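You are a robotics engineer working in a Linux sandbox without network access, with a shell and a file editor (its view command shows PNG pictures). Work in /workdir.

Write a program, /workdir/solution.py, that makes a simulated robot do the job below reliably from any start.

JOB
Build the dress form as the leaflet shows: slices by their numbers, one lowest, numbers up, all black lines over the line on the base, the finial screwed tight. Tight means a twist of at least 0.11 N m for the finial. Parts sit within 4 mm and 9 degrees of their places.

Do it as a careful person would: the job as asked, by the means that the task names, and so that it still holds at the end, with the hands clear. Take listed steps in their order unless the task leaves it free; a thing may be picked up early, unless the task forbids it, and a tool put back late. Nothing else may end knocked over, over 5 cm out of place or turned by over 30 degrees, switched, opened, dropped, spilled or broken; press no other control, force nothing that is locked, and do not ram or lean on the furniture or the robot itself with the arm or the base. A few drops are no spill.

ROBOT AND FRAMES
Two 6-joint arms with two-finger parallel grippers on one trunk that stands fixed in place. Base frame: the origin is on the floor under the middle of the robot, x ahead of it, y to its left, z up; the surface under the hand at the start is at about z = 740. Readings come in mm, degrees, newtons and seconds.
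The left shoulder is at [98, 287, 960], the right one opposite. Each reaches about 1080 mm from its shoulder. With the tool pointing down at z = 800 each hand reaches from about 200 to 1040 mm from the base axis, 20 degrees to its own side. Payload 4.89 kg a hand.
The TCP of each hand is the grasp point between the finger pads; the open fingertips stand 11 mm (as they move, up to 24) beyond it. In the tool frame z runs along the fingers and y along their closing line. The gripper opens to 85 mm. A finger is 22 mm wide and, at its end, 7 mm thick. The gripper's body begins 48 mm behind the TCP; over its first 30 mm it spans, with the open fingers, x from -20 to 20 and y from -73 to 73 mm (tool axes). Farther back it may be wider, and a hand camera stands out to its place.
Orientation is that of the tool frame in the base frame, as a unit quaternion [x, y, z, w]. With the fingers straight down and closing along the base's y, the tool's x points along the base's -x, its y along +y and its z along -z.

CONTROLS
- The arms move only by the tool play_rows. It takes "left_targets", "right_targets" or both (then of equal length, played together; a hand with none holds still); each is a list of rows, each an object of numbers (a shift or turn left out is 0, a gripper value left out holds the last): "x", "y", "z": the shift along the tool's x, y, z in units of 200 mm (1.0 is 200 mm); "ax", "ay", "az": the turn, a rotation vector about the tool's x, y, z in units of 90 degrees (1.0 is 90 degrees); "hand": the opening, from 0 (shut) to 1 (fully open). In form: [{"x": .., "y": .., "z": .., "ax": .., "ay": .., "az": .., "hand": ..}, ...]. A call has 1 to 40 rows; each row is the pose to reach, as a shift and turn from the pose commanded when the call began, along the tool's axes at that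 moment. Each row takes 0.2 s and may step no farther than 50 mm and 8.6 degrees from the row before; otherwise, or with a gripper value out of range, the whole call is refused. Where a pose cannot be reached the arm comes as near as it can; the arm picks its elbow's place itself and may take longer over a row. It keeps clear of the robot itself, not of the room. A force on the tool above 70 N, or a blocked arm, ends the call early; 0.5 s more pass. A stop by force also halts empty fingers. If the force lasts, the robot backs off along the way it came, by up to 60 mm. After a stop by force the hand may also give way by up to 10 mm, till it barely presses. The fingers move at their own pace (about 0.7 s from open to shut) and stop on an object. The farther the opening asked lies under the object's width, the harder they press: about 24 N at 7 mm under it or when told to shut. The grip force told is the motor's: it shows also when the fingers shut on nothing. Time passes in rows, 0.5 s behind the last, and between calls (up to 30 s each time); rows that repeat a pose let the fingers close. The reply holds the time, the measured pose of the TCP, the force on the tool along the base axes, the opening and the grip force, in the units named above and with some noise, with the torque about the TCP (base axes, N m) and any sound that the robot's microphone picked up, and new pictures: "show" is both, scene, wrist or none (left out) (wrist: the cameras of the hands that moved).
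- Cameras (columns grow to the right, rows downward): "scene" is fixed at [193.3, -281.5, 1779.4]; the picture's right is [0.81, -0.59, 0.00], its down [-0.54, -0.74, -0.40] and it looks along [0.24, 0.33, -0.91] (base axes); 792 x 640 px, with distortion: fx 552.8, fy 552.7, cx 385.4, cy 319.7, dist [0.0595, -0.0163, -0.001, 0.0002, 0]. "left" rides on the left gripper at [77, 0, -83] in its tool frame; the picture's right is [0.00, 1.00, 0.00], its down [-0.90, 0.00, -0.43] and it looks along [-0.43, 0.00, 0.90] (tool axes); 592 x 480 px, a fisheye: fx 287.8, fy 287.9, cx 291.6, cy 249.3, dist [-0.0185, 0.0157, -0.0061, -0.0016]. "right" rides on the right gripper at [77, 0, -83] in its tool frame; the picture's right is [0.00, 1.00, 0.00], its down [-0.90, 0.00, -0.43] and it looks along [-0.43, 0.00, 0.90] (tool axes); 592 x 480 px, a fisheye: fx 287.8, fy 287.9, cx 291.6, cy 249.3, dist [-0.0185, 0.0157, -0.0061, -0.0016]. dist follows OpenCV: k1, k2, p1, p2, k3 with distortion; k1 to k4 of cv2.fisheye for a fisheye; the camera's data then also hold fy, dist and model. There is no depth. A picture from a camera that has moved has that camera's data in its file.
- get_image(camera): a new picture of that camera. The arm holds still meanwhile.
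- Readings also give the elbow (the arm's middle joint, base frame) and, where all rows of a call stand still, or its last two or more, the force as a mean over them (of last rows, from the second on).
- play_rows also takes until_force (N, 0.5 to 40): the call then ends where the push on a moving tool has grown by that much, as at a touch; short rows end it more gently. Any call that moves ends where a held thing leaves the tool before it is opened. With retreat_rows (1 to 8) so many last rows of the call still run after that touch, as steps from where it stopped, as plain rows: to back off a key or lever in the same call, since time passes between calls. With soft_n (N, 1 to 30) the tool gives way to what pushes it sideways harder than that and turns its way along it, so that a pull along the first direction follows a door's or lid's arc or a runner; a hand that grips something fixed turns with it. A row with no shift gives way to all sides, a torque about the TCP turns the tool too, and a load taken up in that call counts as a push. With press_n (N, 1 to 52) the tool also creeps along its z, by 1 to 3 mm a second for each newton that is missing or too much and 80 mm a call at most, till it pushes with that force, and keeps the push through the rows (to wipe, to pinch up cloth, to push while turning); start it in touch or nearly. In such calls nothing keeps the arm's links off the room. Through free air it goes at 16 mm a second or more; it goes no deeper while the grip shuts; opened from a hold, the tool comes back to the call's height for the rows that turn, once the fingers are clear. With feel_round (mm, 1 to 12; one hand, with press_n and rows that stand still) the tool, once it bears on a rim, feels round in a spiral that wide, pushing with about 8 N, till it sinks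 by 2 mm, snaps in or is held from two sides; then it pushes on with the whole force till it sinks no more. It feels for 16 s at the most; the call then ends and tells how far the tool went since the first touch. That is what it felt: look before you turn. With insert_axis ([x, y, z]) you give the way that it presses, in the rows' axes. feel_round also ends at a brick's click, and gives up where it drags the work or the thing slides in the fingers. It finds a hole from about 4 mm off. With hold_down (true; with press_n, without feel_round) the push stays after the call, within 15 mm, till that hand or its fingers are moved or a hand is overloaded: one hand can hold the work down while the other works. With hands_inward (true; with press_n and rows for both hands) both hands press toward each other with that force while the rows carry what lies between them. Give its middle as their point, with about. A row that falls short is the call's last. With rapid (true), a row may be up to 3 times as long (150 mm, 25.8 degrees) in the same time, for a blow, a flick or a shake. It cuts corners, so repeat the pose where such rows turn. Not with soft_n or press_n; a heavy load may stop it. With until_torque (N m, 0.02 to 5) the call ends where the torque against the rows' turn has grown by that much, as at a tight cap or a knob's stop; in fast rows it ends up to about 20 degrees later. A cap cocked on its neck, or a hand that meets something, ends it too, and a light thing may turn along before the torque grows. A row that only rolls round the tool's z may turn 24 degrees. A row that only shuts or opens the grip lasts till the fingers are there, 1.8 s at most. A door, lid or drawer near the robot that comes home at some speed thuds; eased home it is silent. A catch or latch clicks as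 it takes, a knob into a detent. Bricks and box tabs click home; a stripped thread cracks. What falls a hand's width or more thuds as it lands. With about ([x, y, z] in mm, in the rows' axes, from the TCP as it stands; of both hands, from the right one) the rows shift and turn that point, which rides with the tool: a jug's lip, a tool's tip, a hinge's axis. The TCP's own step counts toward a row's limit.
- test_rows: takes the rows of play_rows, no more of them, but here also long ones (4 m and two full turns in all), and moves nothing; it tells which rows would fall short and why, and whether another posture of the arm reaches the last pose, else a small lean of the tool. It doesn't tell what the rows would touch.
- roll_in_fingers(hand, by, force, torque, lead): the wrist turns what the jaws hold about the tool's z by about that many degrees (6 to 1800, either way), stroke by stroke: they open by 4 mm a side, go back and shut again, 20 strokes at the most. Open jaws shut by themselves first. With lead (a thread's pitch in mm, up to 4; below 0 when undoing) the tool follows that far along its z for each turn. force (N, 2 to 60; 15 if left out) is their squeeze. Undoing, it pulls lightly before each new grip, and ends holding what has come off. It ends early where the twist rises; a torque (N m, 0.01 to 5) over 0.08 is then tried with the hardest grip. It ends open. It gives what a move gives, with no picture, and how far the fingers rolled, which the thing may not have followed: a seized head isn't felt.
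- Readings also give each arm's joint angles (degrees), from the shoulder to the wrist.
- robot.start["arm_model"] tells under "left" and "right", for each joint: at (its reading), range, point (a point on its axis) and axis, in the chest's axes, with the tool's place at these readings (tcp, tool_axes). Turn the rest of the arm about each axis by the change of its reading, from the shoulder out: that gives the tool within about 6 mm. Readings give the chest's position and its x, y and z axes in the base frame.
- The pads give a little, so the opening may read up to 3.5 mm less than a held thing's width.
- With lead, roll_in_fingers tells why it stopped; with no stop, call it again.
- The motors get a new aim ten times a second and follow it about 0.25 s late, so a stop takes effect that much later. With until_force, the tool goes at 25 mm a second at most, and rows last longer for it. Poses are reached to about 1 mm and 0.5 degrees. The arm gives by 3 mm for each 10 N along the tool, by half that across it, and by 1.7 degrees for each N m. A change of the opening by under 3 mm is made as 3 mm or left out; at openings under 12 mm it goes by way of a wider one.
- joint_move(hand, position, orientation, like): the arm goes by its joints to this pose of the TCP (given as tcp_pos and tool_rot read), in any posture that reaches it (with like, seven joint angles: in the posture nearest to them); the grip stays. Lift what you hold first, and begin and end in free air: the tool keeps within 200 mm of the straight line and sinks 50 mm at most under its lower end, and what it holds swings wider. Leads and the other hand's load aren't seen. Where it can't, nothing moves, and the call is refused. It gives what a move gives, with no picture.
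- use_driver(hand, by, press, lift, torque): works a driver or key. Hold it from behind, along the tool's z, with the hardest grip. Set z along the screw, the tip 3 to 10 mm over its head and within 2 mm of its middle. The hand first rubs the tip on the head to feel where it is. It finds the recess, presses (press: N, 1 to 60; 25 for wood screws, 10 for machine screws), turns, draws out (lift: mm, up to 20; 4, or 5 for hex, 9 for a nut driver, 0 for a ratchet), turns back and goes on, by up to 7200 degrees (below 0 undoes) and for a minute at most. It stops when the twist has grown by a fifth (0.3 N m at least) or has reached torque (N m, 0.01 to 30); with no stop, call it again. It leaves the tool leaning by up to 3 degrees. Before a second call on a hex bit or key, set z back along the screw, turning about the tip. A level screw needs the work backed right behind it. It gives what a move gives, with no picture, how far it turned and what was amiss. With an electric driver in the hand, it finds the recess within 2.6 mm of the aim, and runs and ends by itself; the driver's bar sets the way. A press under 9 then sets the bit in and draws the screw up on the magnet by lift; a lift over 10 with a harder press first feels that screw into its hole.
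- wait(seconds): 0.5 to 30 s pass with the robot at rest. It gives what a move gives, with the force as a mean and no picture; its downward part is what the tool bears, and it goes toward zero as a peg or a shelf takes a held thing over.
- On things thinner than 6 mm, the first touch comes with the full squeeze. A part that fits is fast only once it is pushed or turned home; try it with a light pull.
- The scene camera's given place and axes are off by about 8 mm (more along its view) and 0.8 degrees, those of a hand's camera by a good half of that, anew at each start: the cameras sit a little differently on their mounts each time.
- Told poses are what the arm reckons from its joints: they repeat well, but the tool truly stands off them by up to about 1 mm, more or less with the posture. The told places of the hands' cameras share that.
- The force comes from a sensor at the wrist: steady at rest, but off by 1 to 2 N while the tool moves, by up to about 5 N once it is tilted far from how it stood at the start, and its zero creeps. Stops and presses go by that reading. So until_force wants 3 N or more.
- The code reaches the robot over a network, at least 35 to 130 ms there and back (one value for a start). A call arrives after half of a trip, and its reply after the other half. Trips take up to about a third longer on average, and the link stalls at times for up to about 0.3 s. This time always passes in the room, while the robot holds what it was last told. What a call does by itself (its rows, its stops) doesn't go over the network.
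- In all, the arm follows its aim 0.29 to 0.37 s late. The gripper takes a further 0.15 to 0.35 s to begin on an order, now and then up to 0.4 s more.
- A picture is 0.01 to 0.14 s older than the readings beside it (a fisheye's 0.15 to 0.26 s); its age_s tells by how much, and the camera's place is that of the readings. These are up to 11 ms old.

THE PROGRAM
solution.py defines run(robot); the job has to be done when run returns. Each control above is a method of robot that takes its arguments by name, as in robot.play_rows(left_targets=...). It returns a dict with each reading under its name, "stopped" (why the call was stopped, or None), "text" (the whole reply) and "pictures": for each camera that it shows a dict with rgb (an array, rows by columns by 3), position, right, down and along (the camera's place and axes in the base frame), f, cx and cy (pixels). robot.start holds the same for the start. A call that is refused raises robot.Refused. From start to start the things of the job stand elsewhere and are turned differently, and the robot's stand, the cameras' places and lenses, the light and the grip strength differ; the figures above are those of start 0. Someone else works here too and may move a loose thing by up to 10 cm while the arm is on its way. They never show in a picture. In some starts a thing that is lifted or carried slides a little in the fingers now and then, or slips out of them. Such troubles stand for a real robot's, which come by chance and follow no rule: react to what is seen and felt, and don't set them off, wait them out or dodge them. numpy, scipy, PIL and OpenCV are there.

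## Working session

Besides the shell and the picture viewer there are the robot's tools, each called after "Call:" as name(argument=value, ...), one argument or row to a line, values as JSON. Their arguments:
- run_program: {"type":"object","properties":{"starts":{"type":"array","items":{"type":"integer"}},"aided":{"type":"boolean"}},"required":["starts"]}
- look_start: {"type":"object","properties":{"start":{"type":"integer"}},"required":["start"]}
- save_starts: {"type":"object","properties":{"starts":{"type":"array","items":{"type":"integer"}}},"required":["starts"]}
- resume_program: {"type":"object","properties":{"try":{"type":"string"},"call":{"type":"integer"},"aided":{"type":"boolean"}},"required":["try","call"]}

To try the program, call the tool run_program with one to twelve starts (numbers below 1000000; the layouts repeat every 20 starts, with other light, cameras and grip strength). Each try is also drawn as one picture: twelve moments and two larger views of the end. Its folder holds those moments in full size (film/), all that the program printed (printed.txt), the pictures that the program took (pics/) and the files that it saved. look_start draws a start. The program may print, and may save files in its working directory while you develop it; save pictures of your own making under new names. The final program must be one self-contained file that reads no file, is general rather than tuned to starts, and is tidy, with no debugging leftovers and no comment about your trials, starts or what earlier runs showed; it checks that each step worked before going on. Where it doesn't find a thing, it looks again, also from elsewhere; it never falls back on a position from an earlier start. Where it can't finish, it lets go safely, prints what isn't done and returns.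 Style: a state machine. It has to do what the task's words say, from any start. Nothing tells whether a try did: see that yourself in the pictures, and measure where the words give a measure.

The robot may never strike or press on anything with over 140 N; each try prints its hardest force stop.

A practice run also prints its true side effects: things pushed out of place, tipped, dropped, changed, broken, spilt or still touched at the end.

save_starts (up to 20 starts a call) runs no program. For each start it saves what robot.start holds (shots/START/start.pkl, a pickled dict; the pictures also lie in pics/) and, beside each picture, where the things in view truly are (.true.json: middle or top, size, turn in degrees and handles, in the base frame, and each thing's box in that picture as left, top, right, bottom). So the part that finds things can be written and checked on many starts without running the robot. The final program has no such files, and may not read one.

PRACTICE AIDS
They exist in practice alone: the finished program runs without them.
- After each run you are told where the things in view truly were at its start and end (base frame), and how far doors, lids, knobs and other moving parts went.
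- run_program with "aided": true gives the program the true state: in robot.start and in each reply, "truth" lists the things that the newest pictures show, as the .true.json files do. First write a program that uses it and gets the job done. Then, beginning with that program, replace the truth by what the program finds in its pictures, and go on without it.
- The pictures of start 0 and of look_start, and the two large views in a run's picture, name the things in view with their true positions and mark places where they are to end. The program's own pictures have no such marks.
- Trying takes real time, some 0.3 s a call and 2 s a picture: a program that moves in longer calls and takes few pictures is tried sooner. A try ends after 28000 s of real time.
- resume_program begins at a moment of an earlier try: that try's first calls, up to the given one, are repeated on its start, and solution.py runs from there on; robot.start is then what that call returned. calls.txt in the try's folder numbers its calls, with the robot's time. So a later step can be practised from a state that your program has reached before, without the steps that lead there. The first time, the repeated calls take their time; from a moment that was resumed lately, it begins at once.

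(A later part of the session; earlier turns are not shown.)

```bash
cd /workdir && cat src/38_room.py src/40_kinematics.py src/42_gripper.py src/44_hand.py
```

```text
# ----------------------------------------------------------------------------- the room

class Room:
    """What is known of the table and of the things on it."""

    def __init__(self, camera):
        self.table = 740.0
        self.camera = np.array(camera, float)  # the fixed camera, which the arms keep away from
        self.base = self.leaflet = self.wall = None
        self.mats = []
        self.loose = {}  # poses of the parts on the table
        self.built = {}  # poses of the parts on the rod, in the base's frame

    def things(self, without=()):
        """(shape, pose) of everything that stands on the table."""
        things = [(SHAPES[name], T) for name, T in self.loose.items() if name not in without]
        if self.base is not None and "form" not in without:
            things += [(BASE, self.base), (ROD, self.base)]
            things += [(SHAPES[name], self.base @ T) for name, T in self.built.items()]
        return things

    def unbuilt(self):
        return [name for name in SHAPES if name not in self.built]

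    def missing(self):
        return [name for name in self.unbuilt() if name not in self.loose]

    def next_seat(self):
        """The height on the rod at which the next part comes to rest."""
        return BASE_TOP + sum(DISH_FLOOR if name == "dish" else SHAPES[name].height for name in self.built)

    def off_mats(self, points):
        """How far points lie outside the mats, seen from above; below zero over one."""
        beyond = [(np.abs(apply(inverse(T), points)[..., :2]) - MAT_HALF[:2]).max(-1) for T in self.mats]
        return np.min(beyond + [np.full(np.shape(points)[:-1], 999.0)], axis=0)

    def off_leaflet(self, points):
        """How far points lie from the leaflet and its prop; while it is unknown, from all behind the base."""
        if self.base is None:
            return points[..., 2] - self.table - ROD_TOP
        if self.leaflet is None:
            return np.maximum(self.base[0, 3] + 100 - points[..., 0], points[..., 2] - self.table - ROD_TOP)
        local = apply(inverse(self.leaflet), points)
        top = apply(self.leaflet, (LEAFLET_LENGTH, 0, 0))[2]
        return np.max([local[..., 2], np.abs(local[..., 1]) - LEAFLET_WIDTH / 2, points[..., 2] - top], axis=0)

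    def holds(self, spot):
        """Whether a loose part could lie at this spot."""
        front = min(T[0, 3] - np.abs(T[0, :3]) @ MAT_HALF for T in self.mats) - 25
        ahead, aside = spot[:2] - self.base[:2, 3]
        return front < spot[0] and ahead < 330 and self.wall < spot[1] and aside < 640 and self.off_leaflet(spot) > 0

    def height_over(self, shape, T, margin=0.0):
        """How high a shape hangs over the table or the mats, these grown by a margin."""
        points = apply(T, shape.wall)
        return float((points[..., 2] - self.table - MAT_HEIGHT * (self.off_mats(points) < margin)).min())

    def rests(self, shape, T):
        """Poses over the same place in which a shape would rest: as it is turned, or leaning on a mat's edge."""
        middle = apply(T, shape.middle)
        beyond = self.off_mats(middle)
        level = shifted(T, -self.height_over(shape, T, -2 if beyond > 3 else 3) * UP)
        if not -5 < beyond < shape.radius + 3:
            return [level]
        outward = self.off_mats(middle + 2 * np.eye(3)) - self.off_mats(middle - 2 * np.eye(3))
        leaning = [pose(middle, turn(np.cross(UP, outward), a)) @ pose(-middle) @ T for a in range(3, 40, 3)]
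        leaning = min((shifted(L, -self.height_over(shape, L) * UP) for L in leaning),
                      key=lambda L: apply(L, shape.middle)[2])
        perched = beyond > 3 and self.height_over(shape, level, -99) > 1
        return [leaning] if perched else [level, leaning]

    def clearance(self, points, radii=0.0, without=()):
        """The least room between these spheres and everything but the table top and the mats."""
        gaps = [(self.off_leaflet(points) - radii).min() - 4, (np.linalg.norm(points - self.camera, axis=1) - radii).min() - 70]
        if self.wall is not None:
            gaps.append((points[:, 1] - self.wall - radii).min() - 10)
        for shape, T in self.things(without):
            near = np.linalg.norm(points - apply(T, shape.middle), axis=1) - radii < shape.radius + shape.height / 2 + 40
            if near.any():
                gaps.append((shape.distance(apply(inverse(T), points)) - radii)[near].min())
        return float(min(gaps))


class Heap:
    """The things round a spot, on which a fallen part may have come to lie."""

    def __init__(self, room, spot, things):
        self.room, self.grid = room, level_grid((*spot[:2], room.table), 70, 2.0)
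        self.heights = np.zeros(self.grid.shape[:2])
        column = self.grid[:, :, None] + np.arange(2, 34, 1.5)[:, None] * UP
        for shape, T in things:
            if np.linalg.norm((apply(T, shape.middle) - spot)[:2]) < shape.radius + 45:
                inside = shape.distance(apply(inverse(T), column)) < 0
                self.heights = np.maximum(self.heights, (column[..., 2] * inside).max(2))

    def lack(self, points):
        """How far each set of points has to rise to lie on top of the things, the mats and the table."""
        cells = np.clip(np.rint((points[..., :2] - self.grid[0, 0, :2]) / 2), 0, len(self.grid) - 1).astype(int)
        floor = self.room.table + MAT_HEIGHT * (self.room.off_mats(points) < 0)
        return (np.maximum(self.heights[cells[..., 0], cells[..., 1]], floor) - points[..., 2]).max(-1)

    def rests(self, shape, T):
        """The poses in which a shape would rest over a place without these things and, if it differs, on them."""
        rests = self.room.rests(shape, T)
        if self.lack(apply(rests[0], shape.solid)) < 3:
            return rests
        middle = apply(T, shape.middle)
        tips = [pose(middle, turn(heading(toward), angle)) @ pose(-middle) @ T
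                for toward, angle in product(range(0, 360, 20), range(0, 45, 4))]
        lacks = self.lack(np.array([apply(tip, shape.solid) for tip in tips]))
        return rests + [shifted(tips[lacks.argmin()], lacks.min() * UP)]

    def misfit(self, shape, T):
        """By how much a shape at this pose hangs in the air or sinks into what it lies on."""
        return min(abs(self.room.height_over(shape, T)), abs(self.lack(apply(T, shape.solid))))


# ----------------------------------------------------------------------------- arm kinematics

class Kinematics:
    """Closed-form model of one arm with its elbow up and its wrist as it stands at the start.

    The arms mirror each other, so the left one is solved as the right one in a mirrored room.
    """

    def __init__(self, side, start):
        model = start["arm_model"][side]
        points = np.array(model["point"]) + start["chest position"]
        self.mirror = np.array([1.0, -1.0 if side == "left" else 1.0, 1.0])
        self.root = points[0] * self.mirror
        across = np.array(model["axis"][1])
        self.offset = abs((points[5] - points[0]) @ across)
        self.upper = float(np.linalg.norm(np.cross(points[3] - points[0], across)))
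        self.fore = float(np.linalg.norm(points[4] - points[3]))
        self.link = abs((points[6] - points[5]) @ model["axis"][5])
        self.reach = float(np.linalg.norm(np.cross(np.array(model["tcp"]) + start["chest position"] - points[5],
                                                   model["axis"][5])))
        self.limits = np.delete(np.array(model["range"]), 2, axis=0)

    def solve(self, T):
        """Joint angles and the corners of the arm from shoulder to wrist, or None out of reach."""
        x, z = T[:3, 0] * self.mirror, T[:3, 2] * self.mirror
        wrist = T[:3, 3] * self.mirror - self.reach * z
        d = wrist - self.root
        if np.hypot(d[0], d[1]) < self.offset + 60:
            return None
        q1 = azimuth(d) - np.degrees(np.arcsin(self.offset / np.hypot(d[0], d[1])))
        out, across = heading(q1), heading(q1 + 90)
        axis = unit(np.cross(z, across))
        knuckle = wrist - self.link * axis
        end = knuckle - self.offset * across
        span = np.linalg.norm(end - self.root)
        cosine = (span ** 2 - self.upper ** 2 - self.fore ** 2) / (2 * self.upper * self.fore)
        if abs(cosine) >= 1:
            return None
        q3 = np.arccos(cosine)
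        q2 = (np.arctan2((end - self.root) @ out, end[2] - self.root[2])
              - np.arctan2(self.fore * np.sin(q3), self.upper + self.fore * cosine))
        elbow = self.root + self.upper * (np.sin(q2) * out + np.cos(q2) * UP)
        q4 = np.degrees(q2 + q3 - np.arctan2(-axis[2], axis @ out))
        q5 = angle_between(z, across)
        q6 = np.degrees(np.arctan2(np.cross(-axis, x) @ z, -axis @ x))
        joints = np.array([q1, np.degrees(q2), np.degrees(q3), q4, q5, q6])
        shoulder = self.offset * across
        corners = np.array([self.root + shoulder, elbow + shoulder, elbow, end, knuckle, wrist])
        return joints, corners * self.mirror

    def slack(self, joints):
        """Degrees left before a joint's end, a stretched elbow or a straight wrist."""
        ends = np.minimum(joints - self.limits[:, 0], self.limits[:, 1] - joints).min()
        return float(min(ends, joints[2] - 15, joints[4] - 12, 165 - joints[4]))

    def between(self, A, B, share):
        """The pose part way from A to B, rolling the way round that the last joint allows."""
        za, zb = A[:3, 2], B[:3, 2]
        bend = Rotation.from_matrix(swing(za, zb)).as_rotvec()
        T = pose(A[:3, 3] + share * (B[:3, 3] - A[:3, 3]), Rotation.from_rotvec(bend * share).as_matrix() @ A[:3, :3])
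        rest = (swing(za, zb) @ A[:3, :3]).T @ B[:3, :3]
        roll = azimuth(rest[:, 0])
        first, last, unrolled = self.solve(A), self.solve(B), self.solve(pose(B[:3, 3], swing(za, zb) @ A[:3, :3]))
        if first and last and unrolled:
            carried = first[0][5] + wrapped(unrolled[0][5] - first[0][5])
            roll += 360 * round(((last[0][5] - carried) * self.mirror[1] - roll) / 360)
        return T @ pose(rotation=turn(UP, roll * share))


# ----------------------------------------------------------------------------- the gripper (tool frame, mm)

FULL_OPENING = 85.0
PAD_HALF_WIDTH = 11.0


def fingertip(width):
    """How far the fingertips stand beyond the TCP at this opening."""
    return np.sqrt(57.0 ** 2 - ((width - 11.8) / 2) ** 2) - 32.7


def prism(x0, x1, corners, spacing=11.0):
    """Points on the edges of a polygon in y and z that is drawn out along x."""
    corners = np.array(corners, float)
    rim = np.concatenate([np.linspace(a, b, int(np.linalg.norm(b - a) / spacing) + 1, endpoint=False)
                          for a, b in zip(corners, np.roll(corners, -1, 0))])
    return np.array([(x, y, z) for x in np.linspace(x0, x1, int((x1 - x0) / 18) + 2) for y, z in rim])


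@lru_cache(maxsize=None)
def gripper_pieces(width):
    """Convex pieces of the gripper at an opening: two fingers, two linkages, palm, rear box and camera."""
    tip, y = fingertip(width), width / 2
    finger = prism(-PAD_HALF_WIDTH, PAD_HALF_WIDTH, [(y, tip), (y + 7, tip), (y + 13, tip - 6), (y + 13, tip - 38),
                                                     (y, tip - 38)])
    linkage = prism(-18, 18, [(y, tip - 38), (y + 31, tip - 44), (68, -78), (64, -92), (8, -80)], 16)
    other = np.array([1, -1, 1])
    return (finger, finger * other, linkage, linkage * other,
            prism(-15, 15, [(-22, -48), (22, -48), (40, -80), (-40, -80)], 16),
            prism(-55, -29, [(-22, -82), (22, -82), (22, -118), (-22, -118)], 16),
            prism(58, 94, [(-17, -84), (17, -84), (17, -113), (-17, -113)], 18))


# ----------------------------------------------------------------------------- moving a hand

class Trouble(Exception):
    """A move did not go as it was meant to."""


class Hand:
    """One arm with its gripper and camera."""

    def __init__(self, robot, side):
        self.robot, self.side = robot, side
        self.arm = Kinematics(side, robot.start)
        self.mount = np.eye(4)
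        self.set_home(440 if side == "left" else -320)
        self.read(robot.start)
        self.aim, self.opening = self.T, FULL_OPENING
        self.part = self.hold = None  # the name of what it holds, and its pose in the tool's frame

    def set_home(self, y):
        self.home = pose((340, y, 1220), tool_axes(180, 0))
        self.wait_at(self.home)

    def wait_at(self, T):
        """Note the line of this arm at the pose where it stays while the other one works."""
        corners = np.vstack([self.arm.solve(T)[1], T[:3, 3]])
        self.line = np.linspace(corners[:-1], corners[1:], 5).reshape(-1, 3)

    def read(self, reply):
        self.reply = reply
        self.T = pose(reply[f"{self.side}_tcp_pos"], Rotation.from_quat(reply[f"{self.side}_tool_rot"]).as_matrix())
        self.force = np.array(reply.get(f"{self.side}_mean force", reply[f"{self.side}_force"]))  #DEV
        self.width, self.squeeze = reply[f"{self.side}_grip_width"], reply[f"{self.side}_finger_force"]

    def rows(self, poses):
        """These poses as the rows of a call, with turns that run on past half a turn instead of flipping."""
        rows, spin = [], np.zeros(3)
        for T in poses:
            step = inverse(self.aim) @ T
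            short = Rotation.from_matrix(step[:3, :3]).as_rotvec(degrees=True)
            spin = min((short, short - 360 * unit(short)), key=lambda v: np.linalg.norm(v - spin))
            values = (*step[:3, 3] / 200, *spin / 90, self.opening / FULL_OPENING)
            rows.append(dict(zip(("x", "y", "z", "ax", "ay", "az", "hand"), map(float, values))))
        return {f"{self.side}_targets": rows}

    def call(self, poses, **options):
        """Play one call's rows; returns why it was stopped, or None."""
        self.read(self.robot.play_rows(**self.rows(poses), **options))
        stopped, run = self.reply["stopped"], unit(poses[-1][:3, 3] - self.aim[:3, 3])
        if "out of reach" in self.reply["text"]:
            self.aim, stopped = self.T, "out of reach"
        elif "press_n" in options:
            self.aim = pose(self.T[:3, 3], poses[-1][:3, :3])
        elif not stopped:
            self.aim = poses[-1]
        elif "row's line" in stopped:
            self.aim = shifted(self.aim, run * ((self.T[:3, 3] - self.aim[:3, 3]) @ run))
        else:
            self.aim = self.T
        note(self.side[0], len(poses), {k: v for k, v in options.items() if k != 'insert_axis'} or '', self.aim[:3, 3], 'err', vec(self.T @ pose(rotation=self.aim[:3, :3].T)) - [*self.aim[:3, 3], 0, 0, 0], 'F', self.force, 'w', self.width, self.squeeze, 't', self.reply['clock'], stopped and stopped[:90] or '', ' '.join(l for l in self.reply['text'].split('\n') if 'short' in l or 'sound' in l or 'went' in l))  #DEV
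        return stopped

    def steps(self, A, B, pace):
        """Poses from A to B, a row apart, easing in and out."""
        shares = np.linspace(0, 1, 13)
        fine = [self.arm.between(A, B, share) for share in shares]
        rows = np.cumsum([0] + [max(mm / 44, degrees / 7.6, 1e-6) / pace for mm, degrees in map(gap, fine, fine[1:])])
        for count in range(1, 400):
            speeds = np.minimum(1, 0.34 * np.minimum(np.arange(count) + 1.5, np.arange(count)[::-1] + 0.6))
            if speeds.sum() >= rows[-1]:
                break
        progress = np.interp(np.cumsum(speeds) / speeds.sum(), rows / rows[-1], shares)
        return [self.arm.between(A, B, share) for share in progress]

    def path(self, goals, pace):
        return [T for A, B in zip([self.aim, *goals], goals) for T in self.steps(A, B, pace)] + [goals[-1]]

    def can_follow(self, goals):
        """Whether the robot's own test lets the arm go by way of these poses."""
        poses = self.path(goals, 1.0)
        poses = poses[::-(len(poses) // 40 + 1)][::-1]
        try:
            text = self.robot.test_rows(**self.rows(poses))["text"]
        except self.robot.Refused:
            return False
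        if "fall short" in text: note('ORACLE', goals[-1][:3, 3], len(goals), text[text.find('(row'):][:90])  #DEV
        return "fall short" not in text

    def move(self, *goals, pace=1.0):
        """Go through free air by way of these poses, and make good what is then missing."""
        for _ in range(3):
            poses, length = self.path(goals, pace), gap(self.aim, goals[-1])[0]
            while poses:
                count = next((k for k, T in enumerate(poses[:40]) if gap(self.aim, T)[1] > 170), 40)
                stopped, poses = self.call(poses[:count]), poses[count:]
                if stopped:
                    raise Trouble(stopped)
            mm, degrees = gap(self.aim, self.T)
            if mm < 2.5 and degrees < 1.2:
                self.aim = self.arm.between(self.aim, self.T, 0.3 + min(length, 400) / 1000)
                return
            self.aim, goals = self.T, goals[-1:]
        raise Trouble("the arm fell short")

    def feel(self, goal, force, stride=5.0):
        """Go straight toward a pose, this many mm a row, until a push of this force is met; tells whether it was."""
        count = int(np.clip(np.ceil(gap(self.aim, goal)[0] / stride), 1, 39))
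        stopped = self.call([self.arm.between(self.aim, goal, (k + 1) / count) for k in range(count)], until_force=force)
        if stopped and "row's line" not in stopped:
            raise Trouble(stopped)
        return bool(stopped)

    def set_opening(self, opening):
        self.opening = float(np.clip(opening, 0, FULL_OPENING))
        self.call([self.aim])

    def press(self, force, rows=1, **options):
        """Press straight down."""
        stopped = self.call([self.aim] * rows, press_n=force, insert_axis=(-self.aim[2, :3]).tolist(), **options)
        if stopped and ("left the tool" in stopped or "feel_round" not in options):
            raise Trouble(stopped)

    def shut(self, width, soft):
        """Shut the fingers on a part of this width, on a soft one little by little; tells whether they hold it."""
        for spare in (2.5, -0.5) if soft else ():
            self.set_opening(width + spare)
        for under, enough in ((3.5, 3.2), (6.5, 3.2), (9.5, 1.5), (9.5, 1.5)):
            self.set_opening(width - (under if soft else 5))
            before = self.width
            if self.squeeze > enough and not self.call([self.aim]) and abs(self.width - before) < 0.5:
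                return width - 9 < self.width < width + 4
        return False

    def twist(self, degrees, torque):
        """Screw in what is between the fingers; returns why that stopped, or None."""
        self.read(self.robot.roll_in_fingers(hand=self.side, by=degrees, force=20, torque=torque, lead=PITCH))
        self.aim, self.opening, self.part = self.T, self.width, None
        note('twist', vec(self.T), self.width, ' | '.join(l for l in self.reply['text'].split('\n') if not l.startswith(('left', 'right', 'chest', 'truth'))))  #DEV
        return self.reply["stopped"]

    def let_go(self, opening):
        self.part = None
        self.set_opening(opening)

    def look(self):
        """A picture from this hand, with its own fingers marked."""
        view = View(self.robot.get_image(camera=self.side)["pictures"][self.side])
        view.T = view.told @ self.mount
        for piece in gripper_pieces(round(self.width))[:5]:
            view.hide(apply(self.T, piece))
        view.hidden = cv2.dilate(view.hidden, np.ones((7, 7)))
        return view


def viewpoint(target, toward, lean, distance):
    """The tool pose from which a hand's camera has a target well in view."""
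    R = tool_axes(toward, lean)
    return pose(target - R @ (np.array([77, 0, -83]) + distance * np.array([-0.34, 0, 0.94])), R)
```

```bash
cd /workdir && cat src/46_planning.py
```

```text
# ----------------------------------------------------------------------------- planning

THREADING_LEAN = 55.0  # at this lean of the tool the rod passes between the fingers and clears the camera
HOVER = 45.0
STAND_FRONT, STAND_TOP = 156.0, 785.0  # the robot's own stand
STEADY_RADIUS = 44.0  # where a hand holds the base down
GRIPS = {  # height of the grip on each part, and how far the pads reach below it
    "ball": (14, 10), "dish": (8, 6), "column": (22, 10), "plate": (5, 3.5), "neck": (7, 5.5), "cap": (4, 2.5),
    "finial": (18.5, 10), **{f"slice {number}": (6, 4.5) for number in range(1, 13)}}
PAD = level_grid((0, -19, 0), (PAD_HALF_WIDTH, 19), 0.5).reshape(-1, 3)[:, [0, 2, 1]]

# hold: the part's pose in the tool's frame; rest: how the part is turned when set down, or None if it is to be threaded
Grasp = namedtuple("Grasp", "hand hold opening rest")


def is_lengthwise(name, hold):
    """Whether a hold has the pads on the two ends of an oval part."""
    return bool(is_keyed(name) and abs(hold[1, 0]) > 0.7)


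@lru_cache(maxsize=None)
def grip_span(name, lengthwise):
    """A part's size between the pads, and the point in the middle between them."""
    height, reach = GRIPS[name]
    z, length, half, shift, _ = SHAPES[name].rings.T
    levels = np.linspace(height - reach, min(height + 15, z[-1]), 30)
    low, high = np.interp(levels, z, shift - half).min(), np.interp(levels, z, shift + half).max()
    size = 2 * np.interp(levels, z, length).max() if lengthwise else high - low
    return size, np.array([0, (low + high) / 2, height])


def grip_width(name, hold, spare=0.0):
    return min(grip_span(name, is_lengthwise(name, hold))[0] + spare, FULL_OPENING)


def hold_for(name, R, down, reach):
    """A part's pose in a tool that is turned by R against it, with the pads reaching this far down past the grip."""
    width, point = grip_span(name, is_lengthwise(name, R.T))
    depths = PAD @ unit((down @ R) * (1, 0, 1))
    spot = PAD[np.abs(depths - depths.max() + reach) < 0.4].mean(0) + fingertip(width) * UP
    return inverse(pose(point - R @ spot, R))


def pad_contact(name, hold):
    """How much of a part's height lies between the pads."""
    heights = np.arange(0.25, SHAPES[name].height, 0.5)
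    x, _, z = apply(hold, heights[:, None] * UP).T
    return 0.5 * ((np.abs(x) < PAD_HALF_WIDTH) & (z < fingertip(grip_width(name, hold)))).sum()


def threading_hold(name, direction):
    """The hold for putting a part on the rod: from the side, but the finial from above."""
    return hold_for(name, tool_axes(direction, 0 if name == "finial" else THREADING_LEAN), -UP, GRIPS[name][1])


def turns_of(name):
    """The directions, in a part's frame, from which it can be taken."""
    return (0, 180) if is_keyed(name) else range(0, 360, 20)


class Planner:
    """Chooses grasps, places and routes that keep an arm clear of the room and of the other, waiting arm."""

    def __init__(self, room, hands):
        self.room, self.hands = room, hands
        self.failed = []  # tool poses that turned out not to work
        self.checks = 0  # how many poses have been checked, which bounds the searches

    def other(self, hand):
        return self.hands[hand is self.hands[0]]

    def is_untried(self, T):
        return all(max(gap(T, tool)) > 8 for tool in self.failed)

    @staticmethod
    def links(hand, T):
        """The joint angles at a pose, and centres and radii of spheres round the arm; None out of reach."""
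        solution = hand.arm.solve(T)
        if solution is None or hand.arm.slack(solution[0]) < 4:
            return None
        joints, (shoulder, upper, elbow, end, knuckle, wrist) = solution
        runs = [(shoulder, upper, 7, 62), (elbow, end, 7, 52), (end, knuckle, 3, 60), (wrist, wrist, 1, 58),
                (wrist, apply(T, -115 * UP), 4, 42)]
        return (joints, np.concatenate([np.linspace(a, b, count) for a, b, count, _ in runs]),
                np.concatenate([np.full(count, radius) for *_, count, radius in runs]))

    def clearance(self, hand, T, opening, without=(), hold=None):
        """The least room round an arm at a pose; below zero where it collides or cannot be.

        The things named in without don't count for the gripper; with a hold, the first of them is carried in it.
        """
        links, room = self.links(hand, T), self.room
        self.checks += 1
        if links is None:
            return -99.0
        _, centres, radii = links
        gripper = apply(T, np.concatenate(gripper_pieces(round(opening))))
        if (gripper[:, 2] - MAT_HEIGHT * (room.off_mats(gripper) < 2)).min() < room.table + 0.9:
            return -1.0
        carried = [] if hold is None else [apply(T @ hold, SHAPES[without[0]].wall[:, ::4]).reshape(-1, 3)]
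        points = np.concatenate([centres, gripper] + carried)
        radii = np.concatenate([radii, np.zeros(len(points) - len(radii))])
        others = self.other(hand).line
        outer, outer_radii = points[14::4], radii[14::4]
        own = np.concatenate([centres[:10], np.linspace(centres[0] - 250 * UP, centres[0], 4)])
        return min(room.clearance(points, radii, without),
                   room.clearance(centres, radii[:len(centres)], room.loose) if "form" in without else np.inf,
                   (centres[:, 2] - radii[:len(centres)]).min() - room.table - MAT_HEIGHT - 10,
                   (np.maximum(points[:, 0] - STAND_FRONT, points[:, 2] - STAND_TOP) - radii)[7:].min(),
                   (cdist(points[:len(centres)], others).min(1) - radii[:len(centres)]).min() - 90,
                   (cdist(outer, others).min(1) - outer_radii).min() - 90,
                   (cdist(outer[1:], own).min(1) - outer_radii[1:]).min() - 88)

    def leg_is_clear(self, hand, A, B, *outfit):
        ends = [self.clearance(hand, T, *outfit) for T in (A, B)]
        mm, degrees = gap(A, B)
        count = int(max(mm / 14, degrees / 4)) + 2
        before, most = hand.arm.solve(A), 5 if degrees < 1 and abs(A[2, 3] - B[2, 3]) > 0.95 * mm else 14
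        for share in np.arange(1, count + 1) / count:
            T = hand.arm.between(A, B, share)
            needed = min(most, ends[0] + 0.1 * share * mm, max(ends[1], 2) + 0.1 * (1 - share) * mm) - 1.5
            if self.clearance(hand, T, *outfit) < needed:
                return False
            now = hand.arm.solve(T)
            if now is None or (before is not None and np.abs(now[0] - before[0]).max() > 30):
                return False
            before = now
        return True

    def routes(self, hand, start, goal, opening, without=(), hold=None):
        """Lists of poses by way of which a hand gets to a goal, the simplest first."""
        if self.clearance(hand, goal, opening, without, hold) < 1:
            return

        def raised(T, height):
            return shifted(T, max(0, self.room.table + height - T[2, 3]) * UP)

        ways = [[]] + [[raised(T, height) for T in ends] for height in (130, 220, 350)
                       for ends in ((goal,), (start,), (start, goal))]
        for x, y, lift in product((500, 650), (200, 0, 350), (350, 0)):
            middle = pose((x, y * hand.arm.mirror[1] * -1, self.room.table + 380), tool_axes(180, 0))
            ways.append([raised(start, lift), middle, raised(goal, lift)])
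        back = start @ pose(-70 * UP)
        ways += [[back], [back, raised(back, 350)], [back, raised(back, 350), raised(goal, 350)]]
        for way in ways:
            poses = [start] + [T for T in way if min(max(gap(T, start)), max(gap(T, goal))) > 1] + [goal]
            if all(self.leg_is_clear(hand, A, B, opening, without, hold) for A, B in zip(poses, poses[1:])):
                yield poses[1:]

    def pick_room(self, hand, name, T, hold):
        """The room for taking a part that lies at T, and the opening to come with."""
        tool, best = T @ inverse(hold), (-99.0, FULL_OPENING)
        closed = self.clearance(hand, tool, grip_width(name, hold), [name])
        for spare in (22, 11) if closed > 0 else ():
            opening = grip_width(name, hold, spare)
            room = min([closed] + [self.clearance(hand, shifted(tool, lift * UP), opening, [name]) for lift in (0, 20, HOVER)])
            best = max(best, (min(room, opening - grip_width(name, hold)), opening))
        return best

    def threading_room(self, hand, name, hold, seat):
        """The room for taking a held part down the rod, looking at the rod first and leaving afterwards."""
        heights = np.linspace(self.room.next_seat(), ROD_TOP + 10, 6)
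        tools = [self.room.base @ pose(z * UP) @ seat @ inverse(hold) for z in heights]
        tools += [tools[0] @ pose(-70 * UP), *lookouts(name, tools[-1])]
        joints = [hand.arm.solve(T) for T in tools]
        if any(solution is None for solution in joints) or np.ptp([solution[0][5] for solution in joints]) > 90:
            return -99.0
        slack = min(hand.arm.slack(solution[0]) for solution in joints)
        return min([2 * slack] + [self.clearance(hand, T, grip_width(name, hold, 14), ["form", name]) for T in tools])

    def rated_seats(self, hand, name, hold):
        """(room, turn on the rod) of the ways to thread a part so held, roomiest first."""
        yaws = (0,) if is_slice(name) else (0, 180) if is_keyed(name) else range(0, 360, 20)
        seats = [pose(rotation=turn(UP, yaw)) for yaw in yaws]
        rated = [(self.threading_room(hand, name, hold, seat), seat) for seat in seats]
        return sorted((entry for entry in rated if entry[0] > 6), key=lambda entry: -entry[0])

    def seats(self, hand, name, hold):
        """Turns on the rod for a held part: roomy ones that need little turning of the hand first."""
        def cost(entry):
            return gap(hand.aim, self.room.base @ entry[1] @ inverse(hold))[1] / 12 - min(entry[0], 45)
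        return [seat for _, seat in sorted(self.rated_seats(hand, name, hold), key=cost)]

    def direct_grasps(self, name, T, needed=4):
        """Grasps on a part that lies level at T with which it can be threaded, best first."""
        grasps = []
        for hand, direction in product(self.hands, turns_of(name)):
            hold = threading_hold(name, direction)
            pick, opening = self.pick_room(hand, name, T, hold)
            if pick > needed:
                rated = self.rated_seats(hand, name, hold) if is_keyed(name) else [(30, None)]
                if rated:
                    score = min(pick, 16) + min(rated[0][0], 30) / 3 - self.effort(hand, T @ inverse(hold))
                    grasps.append((score, Grasp(hand, hold, opening, None)))
        return [grasp for _, grasp in sorted(grasps, key=lambda entry: -entry[0])]

    @staticmethod
    def effort(hand, T):
        """A small cost for reaching across to the other side and for coming near a joint's end."""
        return max(0, T[1, 3] * hand.arm.mirror[1]) / 30 + max(0, 25 - hand.arm.slack(hand.arm.solve(T)[0])) / 5

    def righting_grasps(self, name, T, needed=2):
        """Grasps on a part, however it lies, for setting it down elsewhere, upright if that can be; best first."""
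        grasps, down, wall = [], -T[2, :3], SHAPES[name].wall
        deepest = GRIPS[name][1] if tilt(T) < 60 else min(10.5, (wall @ down).max() - GRIPS[name][0] * down[2] - 1.5)
        directions = (0, 90, 180, 270) if is_keyed(name) else azimuth(down) + np.array(turns_of(name))
        for hand, direction, lean in product(self.hands, directions, (0, 15, -15, 30, -30, 45, 60)):
            jaws = heading(direction - 90)
            if abs(jaws @ down) > 0.45:
                continue
            z = turn(jaws, lean) @ unit(down - jaws * (jaws @ down))
            R = np.column_stack([np.cross(jaws, z), jaws, z])
            left = leftover_tilt(R)
            rest = turn(jaws, -left)
            if abs(left) > (20 if tilt(T) < 130 else 95 if name in ON_SIDE else 75):
                left, rest = 120, T[:3, :3] if tilt(T) < 130 else swing(T[:3, 2], -UP) @ T[:3, :3]
            for reach in np.arange(deepest, 0, -2)[:4]:
                hold = hold_for(name, R, down, reach)
                gripper = apply(inverse(hold), np.concatenate(gripper_pieces(round(grip_width(name, hold)))))
                below = max(0, (wall @ rest[2]).min() + 1.2 - (gripper @ rest[2]).min())
                hold = hold @ pose(-below * rest[2])
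                pick, opening = self.pick_room(hand, name, T, hold)
                if pick > needed and (below < 1 or pad_contact(name, hold) > 3):
                    cost = (abs(left) / 2 + abs(lean) / 15 + 12 * abs(jaws @ down) + 15 * is_lengthwise(name, hold)
                            + below + self.effort(hand, T @ inverse(hold)))
                    grasps.append((min(pick, 16) + 2 * min(reach, 6) - cost, Grasp(hand, hold, opening, rest)))
                    break
        return [grasp for _, grasp in sorted(grasps, key=lambda entry: -entry[0])]

    def free_spots(self, name):
        """Level places with room for a part, those in front of the base first."""
        room, radius = self.room, SHAPES[name].radius
        spots = level_grid(room.base[:3, 3] + (-60, 0, 0), (150, 400), 25.0).reshape(-1, 3).astype(float)
        spots = spots[np.abs(room.off_mats(spots)) > radius + 18]
        spots[:, 2] += MAT_HEIGHT * (room.off_mats(spots) < 0)
        spots = sorted(spots, key=lambda spot: np.linalg.norm(spot - room.base[:3, 3] + (140, 0, 0)))
        return (spot for spot in spots if room.clearance(spot[None] + 6 * UP, np.array([radius]), [name]) > 25)

    def places(self, hand, name, hold, rest, onward):
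        """Poses at which a held part can be set down; with onward, only those that suit its next step."""
        shape, opening = SHAPES[name], grip_width(name, hold, 16)

        def roomy(needed):
            for spot in islice(self.free_spots(name), 0, 45, 3):
                turned = (pose(spot, turn(UP, yaw) @ rest) for yaw in range(0, 360, 30))
                tools = (shifted(T, -self.room.height_over(shape, T) * UP) @ inverse(hold) for T in turned)
                tools = [tool for tool in tools if all(
                    self.clearance(hand, shifted(tool, lift * UP), opening, [name]) > needed for lift in (1, HOVER))]
                for tool in sorted(tools, key=lambda tool: self.effort(hand, tool) + gap(hand.aim, tool)[1] / 60):
                    yield tool @ hold

        for needed in (14, 5):
            most = self.checks + 5000
            for T in takewhile(lambda _: self.checks < most, roomy(needed)):
                if not onward or self.leads_on(name, T, needed):
                    yield T

    def leads_on(self, name, T, needed):
        """Whether a part set down at T can be threaded from there or, if it lies on its side, be raised further."""
        if tilt(T) > 45:
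            return any(grasp.rest[2, 2] > T[2, 2] + 0.2 and self.reaches(name, T, grasp)
                       for grasp in self.righting_grasps(name, shifted(T, -1.5 * (tilt(T) < 130) * UP), needed)[:3])
        level = levelled(SHAPES[name], T, self.room)
        return self.workable(name, level, self.direct_grasps(name, level, needed)[:3]) is not None

    def first_in_reach(self, hand, name, hold, start, goals):
        return next((goal for goal in islice(goals, 5) if self.is_untried(goal[1])
                     and any(self.routes(hand, start, goal[1], grip_width(name, hold), [name], hold))), None)

    def place_for(self, hand, name, hold, rest, start, onward=True):
        """Where a part so held can be set down, and the tool's pose over that place; or None."""
        goals = ((T, shifted(T @ inverse(hold), HOVER * UP)) for T in self.places(hand, name, hold, rest, onward))
        return self.first_in_reach(hand, name, hold, start, goals)

    def seat_for(self, hand, name, hold, start):
        """How a part so held can be turned on the rod, and the tool's pose for looking at the rod first; or None."""
        top = self.room.base @ pose((ROD_TOP + 10) * UP)
        goals = ((seat, lookouts(name, top @ seat @ inverse(hold))[0]) for seat in self.seats(hand, name, hold))
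        return self.first_in_reach(hand, name, hold, start, goals)

    def reaches(self, name, T, grasp):
        """Whether a hand has a route from its home to where it hovers for this grasp."""
        over = shifted(T @ inverse(grasp.hold), HOVER * UP)
        return any(self.routes(grasp.hand, grasp.hand.home, over, grasp.opening, [name]))

    def workable(self, name, T, grasps, onward=True):
        """The first of these grasps for which there are routes to the part and onward with it, or None."""
        for grasp in grasps:
            hand, hold, _, rest = grasp
            over = shifted(T @ inverse(hold), HOVER * UP)
            if self.reaches(name, T, grasp) and (self.seat_for(hand, name, hold, over) if rest is None
                                                 else self.place_for(hand, name, hold, rest, over, onward)):
                return grasp
        return None

    def best_grasp(self, name, T):
        """For threading if the part lies well, else for setting it down where it does; None if it can't be taken."""
        def untried(grasps):
            return [grasp for grasp in grasps if self.is_untried(T @ inverse(grasp.hold))]

        grasp = self.workable(name, T, untried(self.direct_grasps(name, T))[:6]) if is_level(T) else None
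        for onward in (True, False):
            grasp = grasp or self.workable(name, T, untried(self.righting_grasps(name, T))[:9], onward)
        if grasp is None and self.failed:
            self.failed = []
            return self.best_grasp(name, T)
        return grasp

    def steadying_poses(self, hand):
        """Poses in which a hand's shut fingertips rest on the base's rim, roomiest first."""
        rated, height = [], np.interp(STEADY_RADIUS, *BASE.rings[:0:-1, 1::-1].T)
        for toward, lean in product(range(0, 360, 15), (50, 60)):
            R, spot = tool_axes(toward, lean), self.room.base[:3, 3] - STEADY_RADIUS * heading(toward) + height * UP
            T = pose(spot - R @ (-PAD_HALF_WIDTH, 0, fingertip(0)), R)
            room = self.clearance(hand, shifted(T, HOVER * UP), 0)
            if room > 5 and self.clearance(hand, T, 0, ["form"]) > 11:
                aside = abs(wrapped(toward - 60 * hand.arm.mirror[1]))
                rated.append((min(room, 15) - aside / 10 - self.effort(hand, T), T))
        return [T for _, T in sorted(rated, key=lambda entry: -entry[0])]


def leftover_tilt(R):
    """How far a part still leans, about the jaws, when a tool turned by R against it leans as far as the table allows."""
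    lean = np.degrees(np.arctan2(R[2, 0], -R[2, 2]))
    if -56 <= lean <= 62:
        return float(min(lean + 36, 0))
    return float(min(wrapped(lean - 62), wrapped(lean + 48), key=abs))


def lookouts(name, T):
    """Two poses from which a tool that is to be at T sees the rod past the part it holds."""
    back = (SHAPES[name].radius + 36) * unit(T[:3, 0] * (1, 1, 0))
    return [shifted(T, aside * T[:3, 1] - back) for aside in (-28, 28)]
```

```bash
cd /workdir && sed -n 1,290p src/60_job.py
```

```text
# ----------------------------------------------------------------------------- the job

SURVEY = [  # for the left hand: a spot measured from the base, the tool's direction and lean, the distance
    ((110, 130), 180, 0, 380), ((90, 310), 180, 10, 280), ((-20, 330), 230, 20, 270), ((-130, 330), 270, 5, 270),
    ((-130, 170), 240, 25, 270), ((-40, 220), 170, 25, 270), ((20, 190), 115, 15, 330), ((180, 60), 150, 0, 400)]
STEEP_VIEWS = [(180, 0), (120, 25), (240, 25), (60, 25), (300, 25), (90, 5), (270, 5), (0, 25), (180, 25)]
SLANT_VIEWS = [(toward, 72) for toward in (90, 30, 270, 330, 130, 230, 0)]
TIGHT = 0.17  # N m, with a margin over what the job asks for
PATIENCE = 30  # how often a state may be entered for one part
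SEARCHES = 9  # how often a part may be missed
CHECKS = 600000  # how many poses the planner may check in all


class Job:
    """The state machine: each state is a method that returns the next one."""

    def __init__(self, robot):
        self.robot = robot
        self.hands = [Hand(robot, side) for side in ("left", "right")]
        self.room = Room(robot.start["pictures"]["scene"]["position"])
        self.planner = Planner(self.room, self.hands)
        self.hand = self.hands[0]  # the hand that is at work on the part
        self.holder = None  # the hand that holds the base down
        self.grasp = self.seat = None  # how the part is taken, and how it is to be turned on the rod
        self.origin = None  # the tool's pose over the place from which the part was taken
        self.tight = False
        self.views, self.last_seen, self.visits = [], {}, Counter()

    @property
    def name(self):
        """The part whose turn it is."""
        return next(iter(self.room.unbuilt()), None)

    def run(self):
        state = self.start
        state = dev_resume(self) or state  #DEV
        while state:
            self.visits[self.name, state] += 1
            if self.turn_of(state) > PATIENCE or self.turn_of(self.inspect) > SEARCHES or self.planner.checks > CHECKS:
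                state = self.give_up
            dev_state(self, state)  #DEV
            try:
                if self.holder and state not in (self.align, self.engage, self.tighten, self.release):
                    self.free_base()
                state = state()
            except (Trouble, self.robot.Refused, ValueError) as trouble:
                note('TROUBLE', trouble, '' if isinstance(trouble, Trouble) else __import__('traceback').format_exc())  #DEV
                state = self.recover

    def turn_of(self, state):
        return self.visits[self.name, state]

    # ---- getting about

    def ways(self, hand, goal, opening):
        """Clear routes for a hand: straight ones, then one by way of its home."""
        outfit = (hand.width, [hand.part], hand.hold) if hand.part else (opening,)
        yield from islice(self.planner.routes(hand, hand.aim, goal, *outfit), 5)
        out, on = (next(self.planner.routes(hand, A, B, *outfit), None)
                   for A, B in ((hand.aim, hand.home), (hand.home, goal)))
        if out and on:
            yield out + on

    def go(self, hand, goal, opening=FULL_OPENING):
        """Take a hand to a pose, with the other one at its post; tells whether there was a clear route."""
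        for way in self.ways(hand, goal, max(opening, hand.opening)):
            self.park(self.planner.other(hand))
            if hand.can_follow(way):
                hand.opening = hand.opening if hand.part else opening
                hand.move(*way)
                return True
        return False

    def park(self, hand):
        if hand is not self.holder and gap(hand.aim, hand.home)[0] > 5:
            way = next(filter(hand.can_follow, self.ways(hand, hand.home, hand.opening)), None)
            if way is None:
                raise Trouble("no clear way home")
            hand.move(*way)

    def free_base(self):
        """Take the hand that holds the base down away, round the other one."""
        holder, self.holder = self.holder, None
        holder.wait_at(holder.home)
        self.hand.wait_at(self.hand.aim)
        try:
            holder.move(shifted(holder.aim, HOVER * UP))
            self.park(holder)
        finally:
            self.hand.wait_at(self.hand.home)

    def look_from(self, hand, T):
        """A list with one picture from this pose, or an empty one if the hand can't get there."""
        return [hand.look()] if self.planner.clearance(hand, T, FULL_OPENING) > 15 and self.go(hand, T) else []

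    def look_around(self, spot, distance, count, directions=STEEP_VIEWS):
        """Pictures of a spot from several sides, taken with an empty hand."""
        views = []
        for hand in sorted(self.hands, key=lambda hand: np.linalg.norm(hand.aim[:3, 3] - spot)):
            for toward, lean in directions:
                if len(views) < count and not hand.part:
                    views += self.look_from(hand, viewpoint(spot, toward, lean, distance))
        return views

    def sweep(self, hand, shift):
        """Pictures of a hand's half of the table, each from as near its viewpoint as the room allows."""
        views, side = [], -hand.arm.mirror[1]
        for (x, y), toward, lean, distance in SURVEY:
            spot, toward = self.room.base[:3, 3] + (x + shift, side * (y + shift), 0), side * (toward + shift)
            ways = ((toward, lean, distance), (toward, 0, distance), (180, 0, distance), (180, 0, distance + 80))
            views += next(filter(None, (self.look_from(hand, viewpoint(spot, *way)) for way in ways)), [])
        return views

    def place_base(self, views):
        """Note where the base stands and how it is turned; tells whether the pictures show both."""
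        base = find_base(views, self.room.table) if views else None
        if base is None:
            return False
        line, contrast = find_line(base, best_views(views, base[:3, 3], 8))
        self.room.base = pose(base[:3, 3], turn(UP, line + 90) if contrast > 0.08 else self.room.base[:3, :3])
        note('base', vec(self.room.base), round(contrast, 2))  #DEV
        return contrast > 0.08

    def forget(self, name):
        if name in self.room.loose:
            self.last_seen[name] = self.room.loose.pop(name)[:3, 3]

    # ---- states: getting to know the table

    def start(self):
        for hand in self.hands:
            hand.move(shifted(hand.aim, max(0, 1120 - hand.aim[2, 3]) * UP), hand.home)
        return self.find_room

    def find_room(self):
        """From high up, find the base and the wall."""
        room, ahead = self.room, 60 * ((self.turn_of(self.find_room) - 1) % 5)
        for hand in self.hands:
            self.park(hand)
        overview, views = View(self.robot.get_image(camera="scene")["pictures"]["scene"]), []
        for hand in self.hands:
            if ahead:
                self.go(hand, shifted(hand.home, (ahead, 0, -80)))
            views.append(hand.look())
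        room.base = find_base(views + [overview], room.table)
        if room.base is None:
            return self.find_room
        room.wall = find_wall(views, room.base)
        self.hands[1].set_home(np.clip(room.wall + 230, -480, -320))
        note('base', room.base[:3, 3], 'wall', room.wall)  #DEV
        return self.survey

    def survey(self):
        """Look over the table with both hands: calibrate their cameras and find everything on it."""
        room, self.views = self.room, []
        for hand in self.hands:
            views = self.sweep(hand, 15.0 * ((self.turn_of(self.survey) - 1) % 4))
            grid = level_grid(room.base[:3, 3] + (0, -220 * hand.arm.mirror[1], MAT_HEIGHT), (270, 330), 1.0)
            hand.mount, agreeing = find_mount(views, grid, room.table + MAT_HEIGHT + SLICE_HEIGHT)
            note('mount', hand.side, len(views), vec(hand.mount), agreeing)  #DEV
            if agreeing < 60:
                return self.find_room
            for view in views:
                view.T = view.told @ hand.mount
            self.views += views
        if not self.place_base(self.views):
            return self.find_room
        mats, room.leaflet = [find_mat(self.views, room.base, side) for side in (1, -1)], find_leaflet(self.views, room.base)
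        if any(T is None for T in mats + [room.leaflet]):
            return self.survey
        room.mats = mats
        note('mats', *[vec(m) for m in room.mats], 'leaflet', vec(room.leaflet))  #DEV
        room.loose = find_parts(room.unbuilt(), self.views, room, room.base[:3, 3], (280, 560))
        note('missing', room.missing()); keep_room(self)  #DEV
        return self.search if room.missing() else self.plan

    def search(self):
        """Look for the parts whose places aren't known: round where they were, then all over the table."""
        room = self.room

        def look_near(spot, distance, half):
            views = self.look_around(np.append(spot[:2], room.table + MAT_HEIGHT), distance, 3)
            if views:
                room.loose.update(find_parts(room.missing(), views, room, spot, half))
                self.views = views + self.views[:30]

        for name in room.missing():
            if name in self.last_seen and name not in room.loose:
                look_near(self.last_seen.pop(name), 270, 170)
        if room.missing():
            shift = 15.0 * (self.turn_of(self.search) % 4 - 1)
            self.views = [view for hand in self.hands for view in self.sweep(hand, shift)]
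            room.loose = find_parts(room.unbuilt(), self.views, room, room.base[:3, 3], (300, 600))
        if self.name not in room.loose:
            spots = Plan(self.views, room.base[:3, 3] + 15 * UP, (300, 600)).small_things()
            for spot in [spot for spot in spots if room.holds(spot) and not covered(spot, room.things())][:6]:
                if self.name not in room.loose:
                    look_near(spot, 190, 70)
        note('still missing', room.missing()); keep_room(self)  #DEV
        return self.plan if self.name in room.loose else self.inspect

    # ---- states: taking a part

    def plan(self):
        """Choose a hand and a grasp for the part whose turn it is."""
        if self.name not in self.room.loose:
            return self.search
        self.grasp = self.planner.best_grasp(self.name, self.room.loose[self.name])
        if self.grasp is None:
            note('NO GRASP', vec(self.room.loose[self.name]))  #DEV
            self.forget(self.name)
            return self.inspect
        self.hand = self.grasp.hand
        g, T = self.grasp, self.room.loose[self.name]; note('grasp', g.hand.side, vec(T), 'tool az', round(azimuth((T @ inverse(g.hold))[:, 0])), 'lean', round(180 - tilt(T @ inverse(g.hold))), 'direct' if g.rest is None else f'restage {tilt(g.rest):.0f}', round(g.opening), 'LENGTHWISE' * is_lengthwise(self.name, g.hold))  #DEV
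        return self.approach

    def approach(self):
        """Hover over the part and see that it and its neighbours still lie as they did."""
        name, hand, room = self.name, self.hand, self.room
        shape, before = SHAPES[name], room.loose[name]
        self.planner.failed.append(before @ inverse(self.grasp.hold))
        if not self.go(hand, shifted(self.planner.failed[-1], HOVER * UP), self.grasp.opening):
            self.park(hand)
            return self.plan
        self.planner.failed.pop()
        view = hand.look()
        T, quality = refit(name, before, [view], room, (6, 3, 2, 1, 1))
        if not is_level(T) and gap(T @ pose(shape.middle), before @ pose(shape.middle))[0] < 3:
            T = refit(name, T, [view] * 2 + best_views(self.views, T[:3, 3], 3), room, (2, 1, 1))[0]
        note('seen', vec(inverse(before) @ T), round(quality, 2), is_level(T)); snap(name + ' pre', view, [(shape, T)], T)  #DEV
        moved = [other for other in room.loose if other != name and has_gone(other, view, room)]
        if quality < 0.25 or (is_slice(name) and tilt(T) < 60 and not shows_number(name, T, view)):
            moved.append(name)
        else:
            room.loose[name] = T
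        for other in moved:
            note('moved', other)  #DEV
            self.forget(other)
        if moved:
            return self.search
        suits = is_level(T) if self.grasp.rest is None else gap(T, before)[1] < 12
        return self.grip if suits and self.planner.pick_room(hand, name, T, self.grasp.hold)[0] > 1 else self.plan

    def grip(self):
        """Come down round the part, take it and lift it."""
        name, hand, hold = self.name, self.hand, self.grasp.hold
        tool = self.room.loose[name] @ inverse(hold)
        self.origin = shifted(tool, HOVER * UP)
        self.planner.failed.append(tool)
        if max(gap(hand.aim, self.origin)) > 2.5:
            hand.move(self.origin)
        self.forget(name)
        if hand.feel(tool, 4) or not hand.shut(grip_width(name, hold), is_slice(name)):
            hand.set_opening(self.grasp.opening)
            hand.move(self.origin)
            return self.search
        self.planner.failed.pop()
        hand.part, hand.hold = name, hold
        hand.move(self.origin)
        return self.align if self.grasp.rest is None else self.set_down

    def see_hold(self, view):
        """Find the held part in a picture and note how it sits between the fingers; tells whether it is there."""
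        hand, name = self.hand, self.name
        shape, T, lengthwise = SHAPES[name], hand.T @ hand.hold, is_lengthwise(name, hand.hold)
        width, pivot = grip_span(name, lengthwise)
        if is_slice(name):
            share = np.clip(hand.width / (width + 0.3), 0.8, 1)
            shape = shape.scaled(share, 1) if lengthwise else shape.scaled(1, share)
        axes = np.column_stack([np.cross(hand.T[:3, 1], T[:3, 2]), hand.T[:3, 1], T[:3, 2]])
        seen, quality = fit(shape, T, [view], (3, 2, 1, 1), (2, 1, 0.3, 0.1, 0.15, 1.5), pivot, axes)
        loose = (6, 1, 1, 0.3, 0.3, 8) if name in ("neck", "cap") else (6, 1, 1, 3, 12, 8)
        slips = [((x, 0, 0), loose) for x in (0, -6, 6)] + [((0, 0, -5), (1, 1, 3, *loose[3:]))]
        slid, better = best(fit(shape, shifted(T, axes @ slip), [view], (6, 4, 2, 1, 1), spread, pivot, axes)
                            for slip, spread in slips)
        tight_quality = quality  #DEV
        if better > quality + 0.09:
            seen, quality = slid, better
        note('hold', vec(inverse(pose(T[:3, 3], axes)) @ seen @ pose(rotation=T[:3, :3].T @ axes)), round(quality, 2), round(tight_quality, 2)); snap(name + ' held', view, [(shape, seen)], seen)  #DEV
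        if quality > 0.2:
            hand.hold = inverse(hand.T) @ seen
        return quality > 0.2

    def set_down(self):
        """Put the held part on a free spot, or else where it was, to take it anew from there."""
        name, hand, room = self.name, self.hand, self.room
        shape, rest = SHAPES[name], np.eye(3) if self.grasp.rest is None else self.grasp.rest
        goals = (self.planner.place_for(hand, name, hold, rest, hand.aim, onward)
                 for hold, onward in ((hand.hold, True), (self.grasp.hold, True), (self.grasp.hold, False)))
        if not (any(self.go(hand, goal[1]) for goal in goals if goal) or self.go(hand, self.origin)):
```

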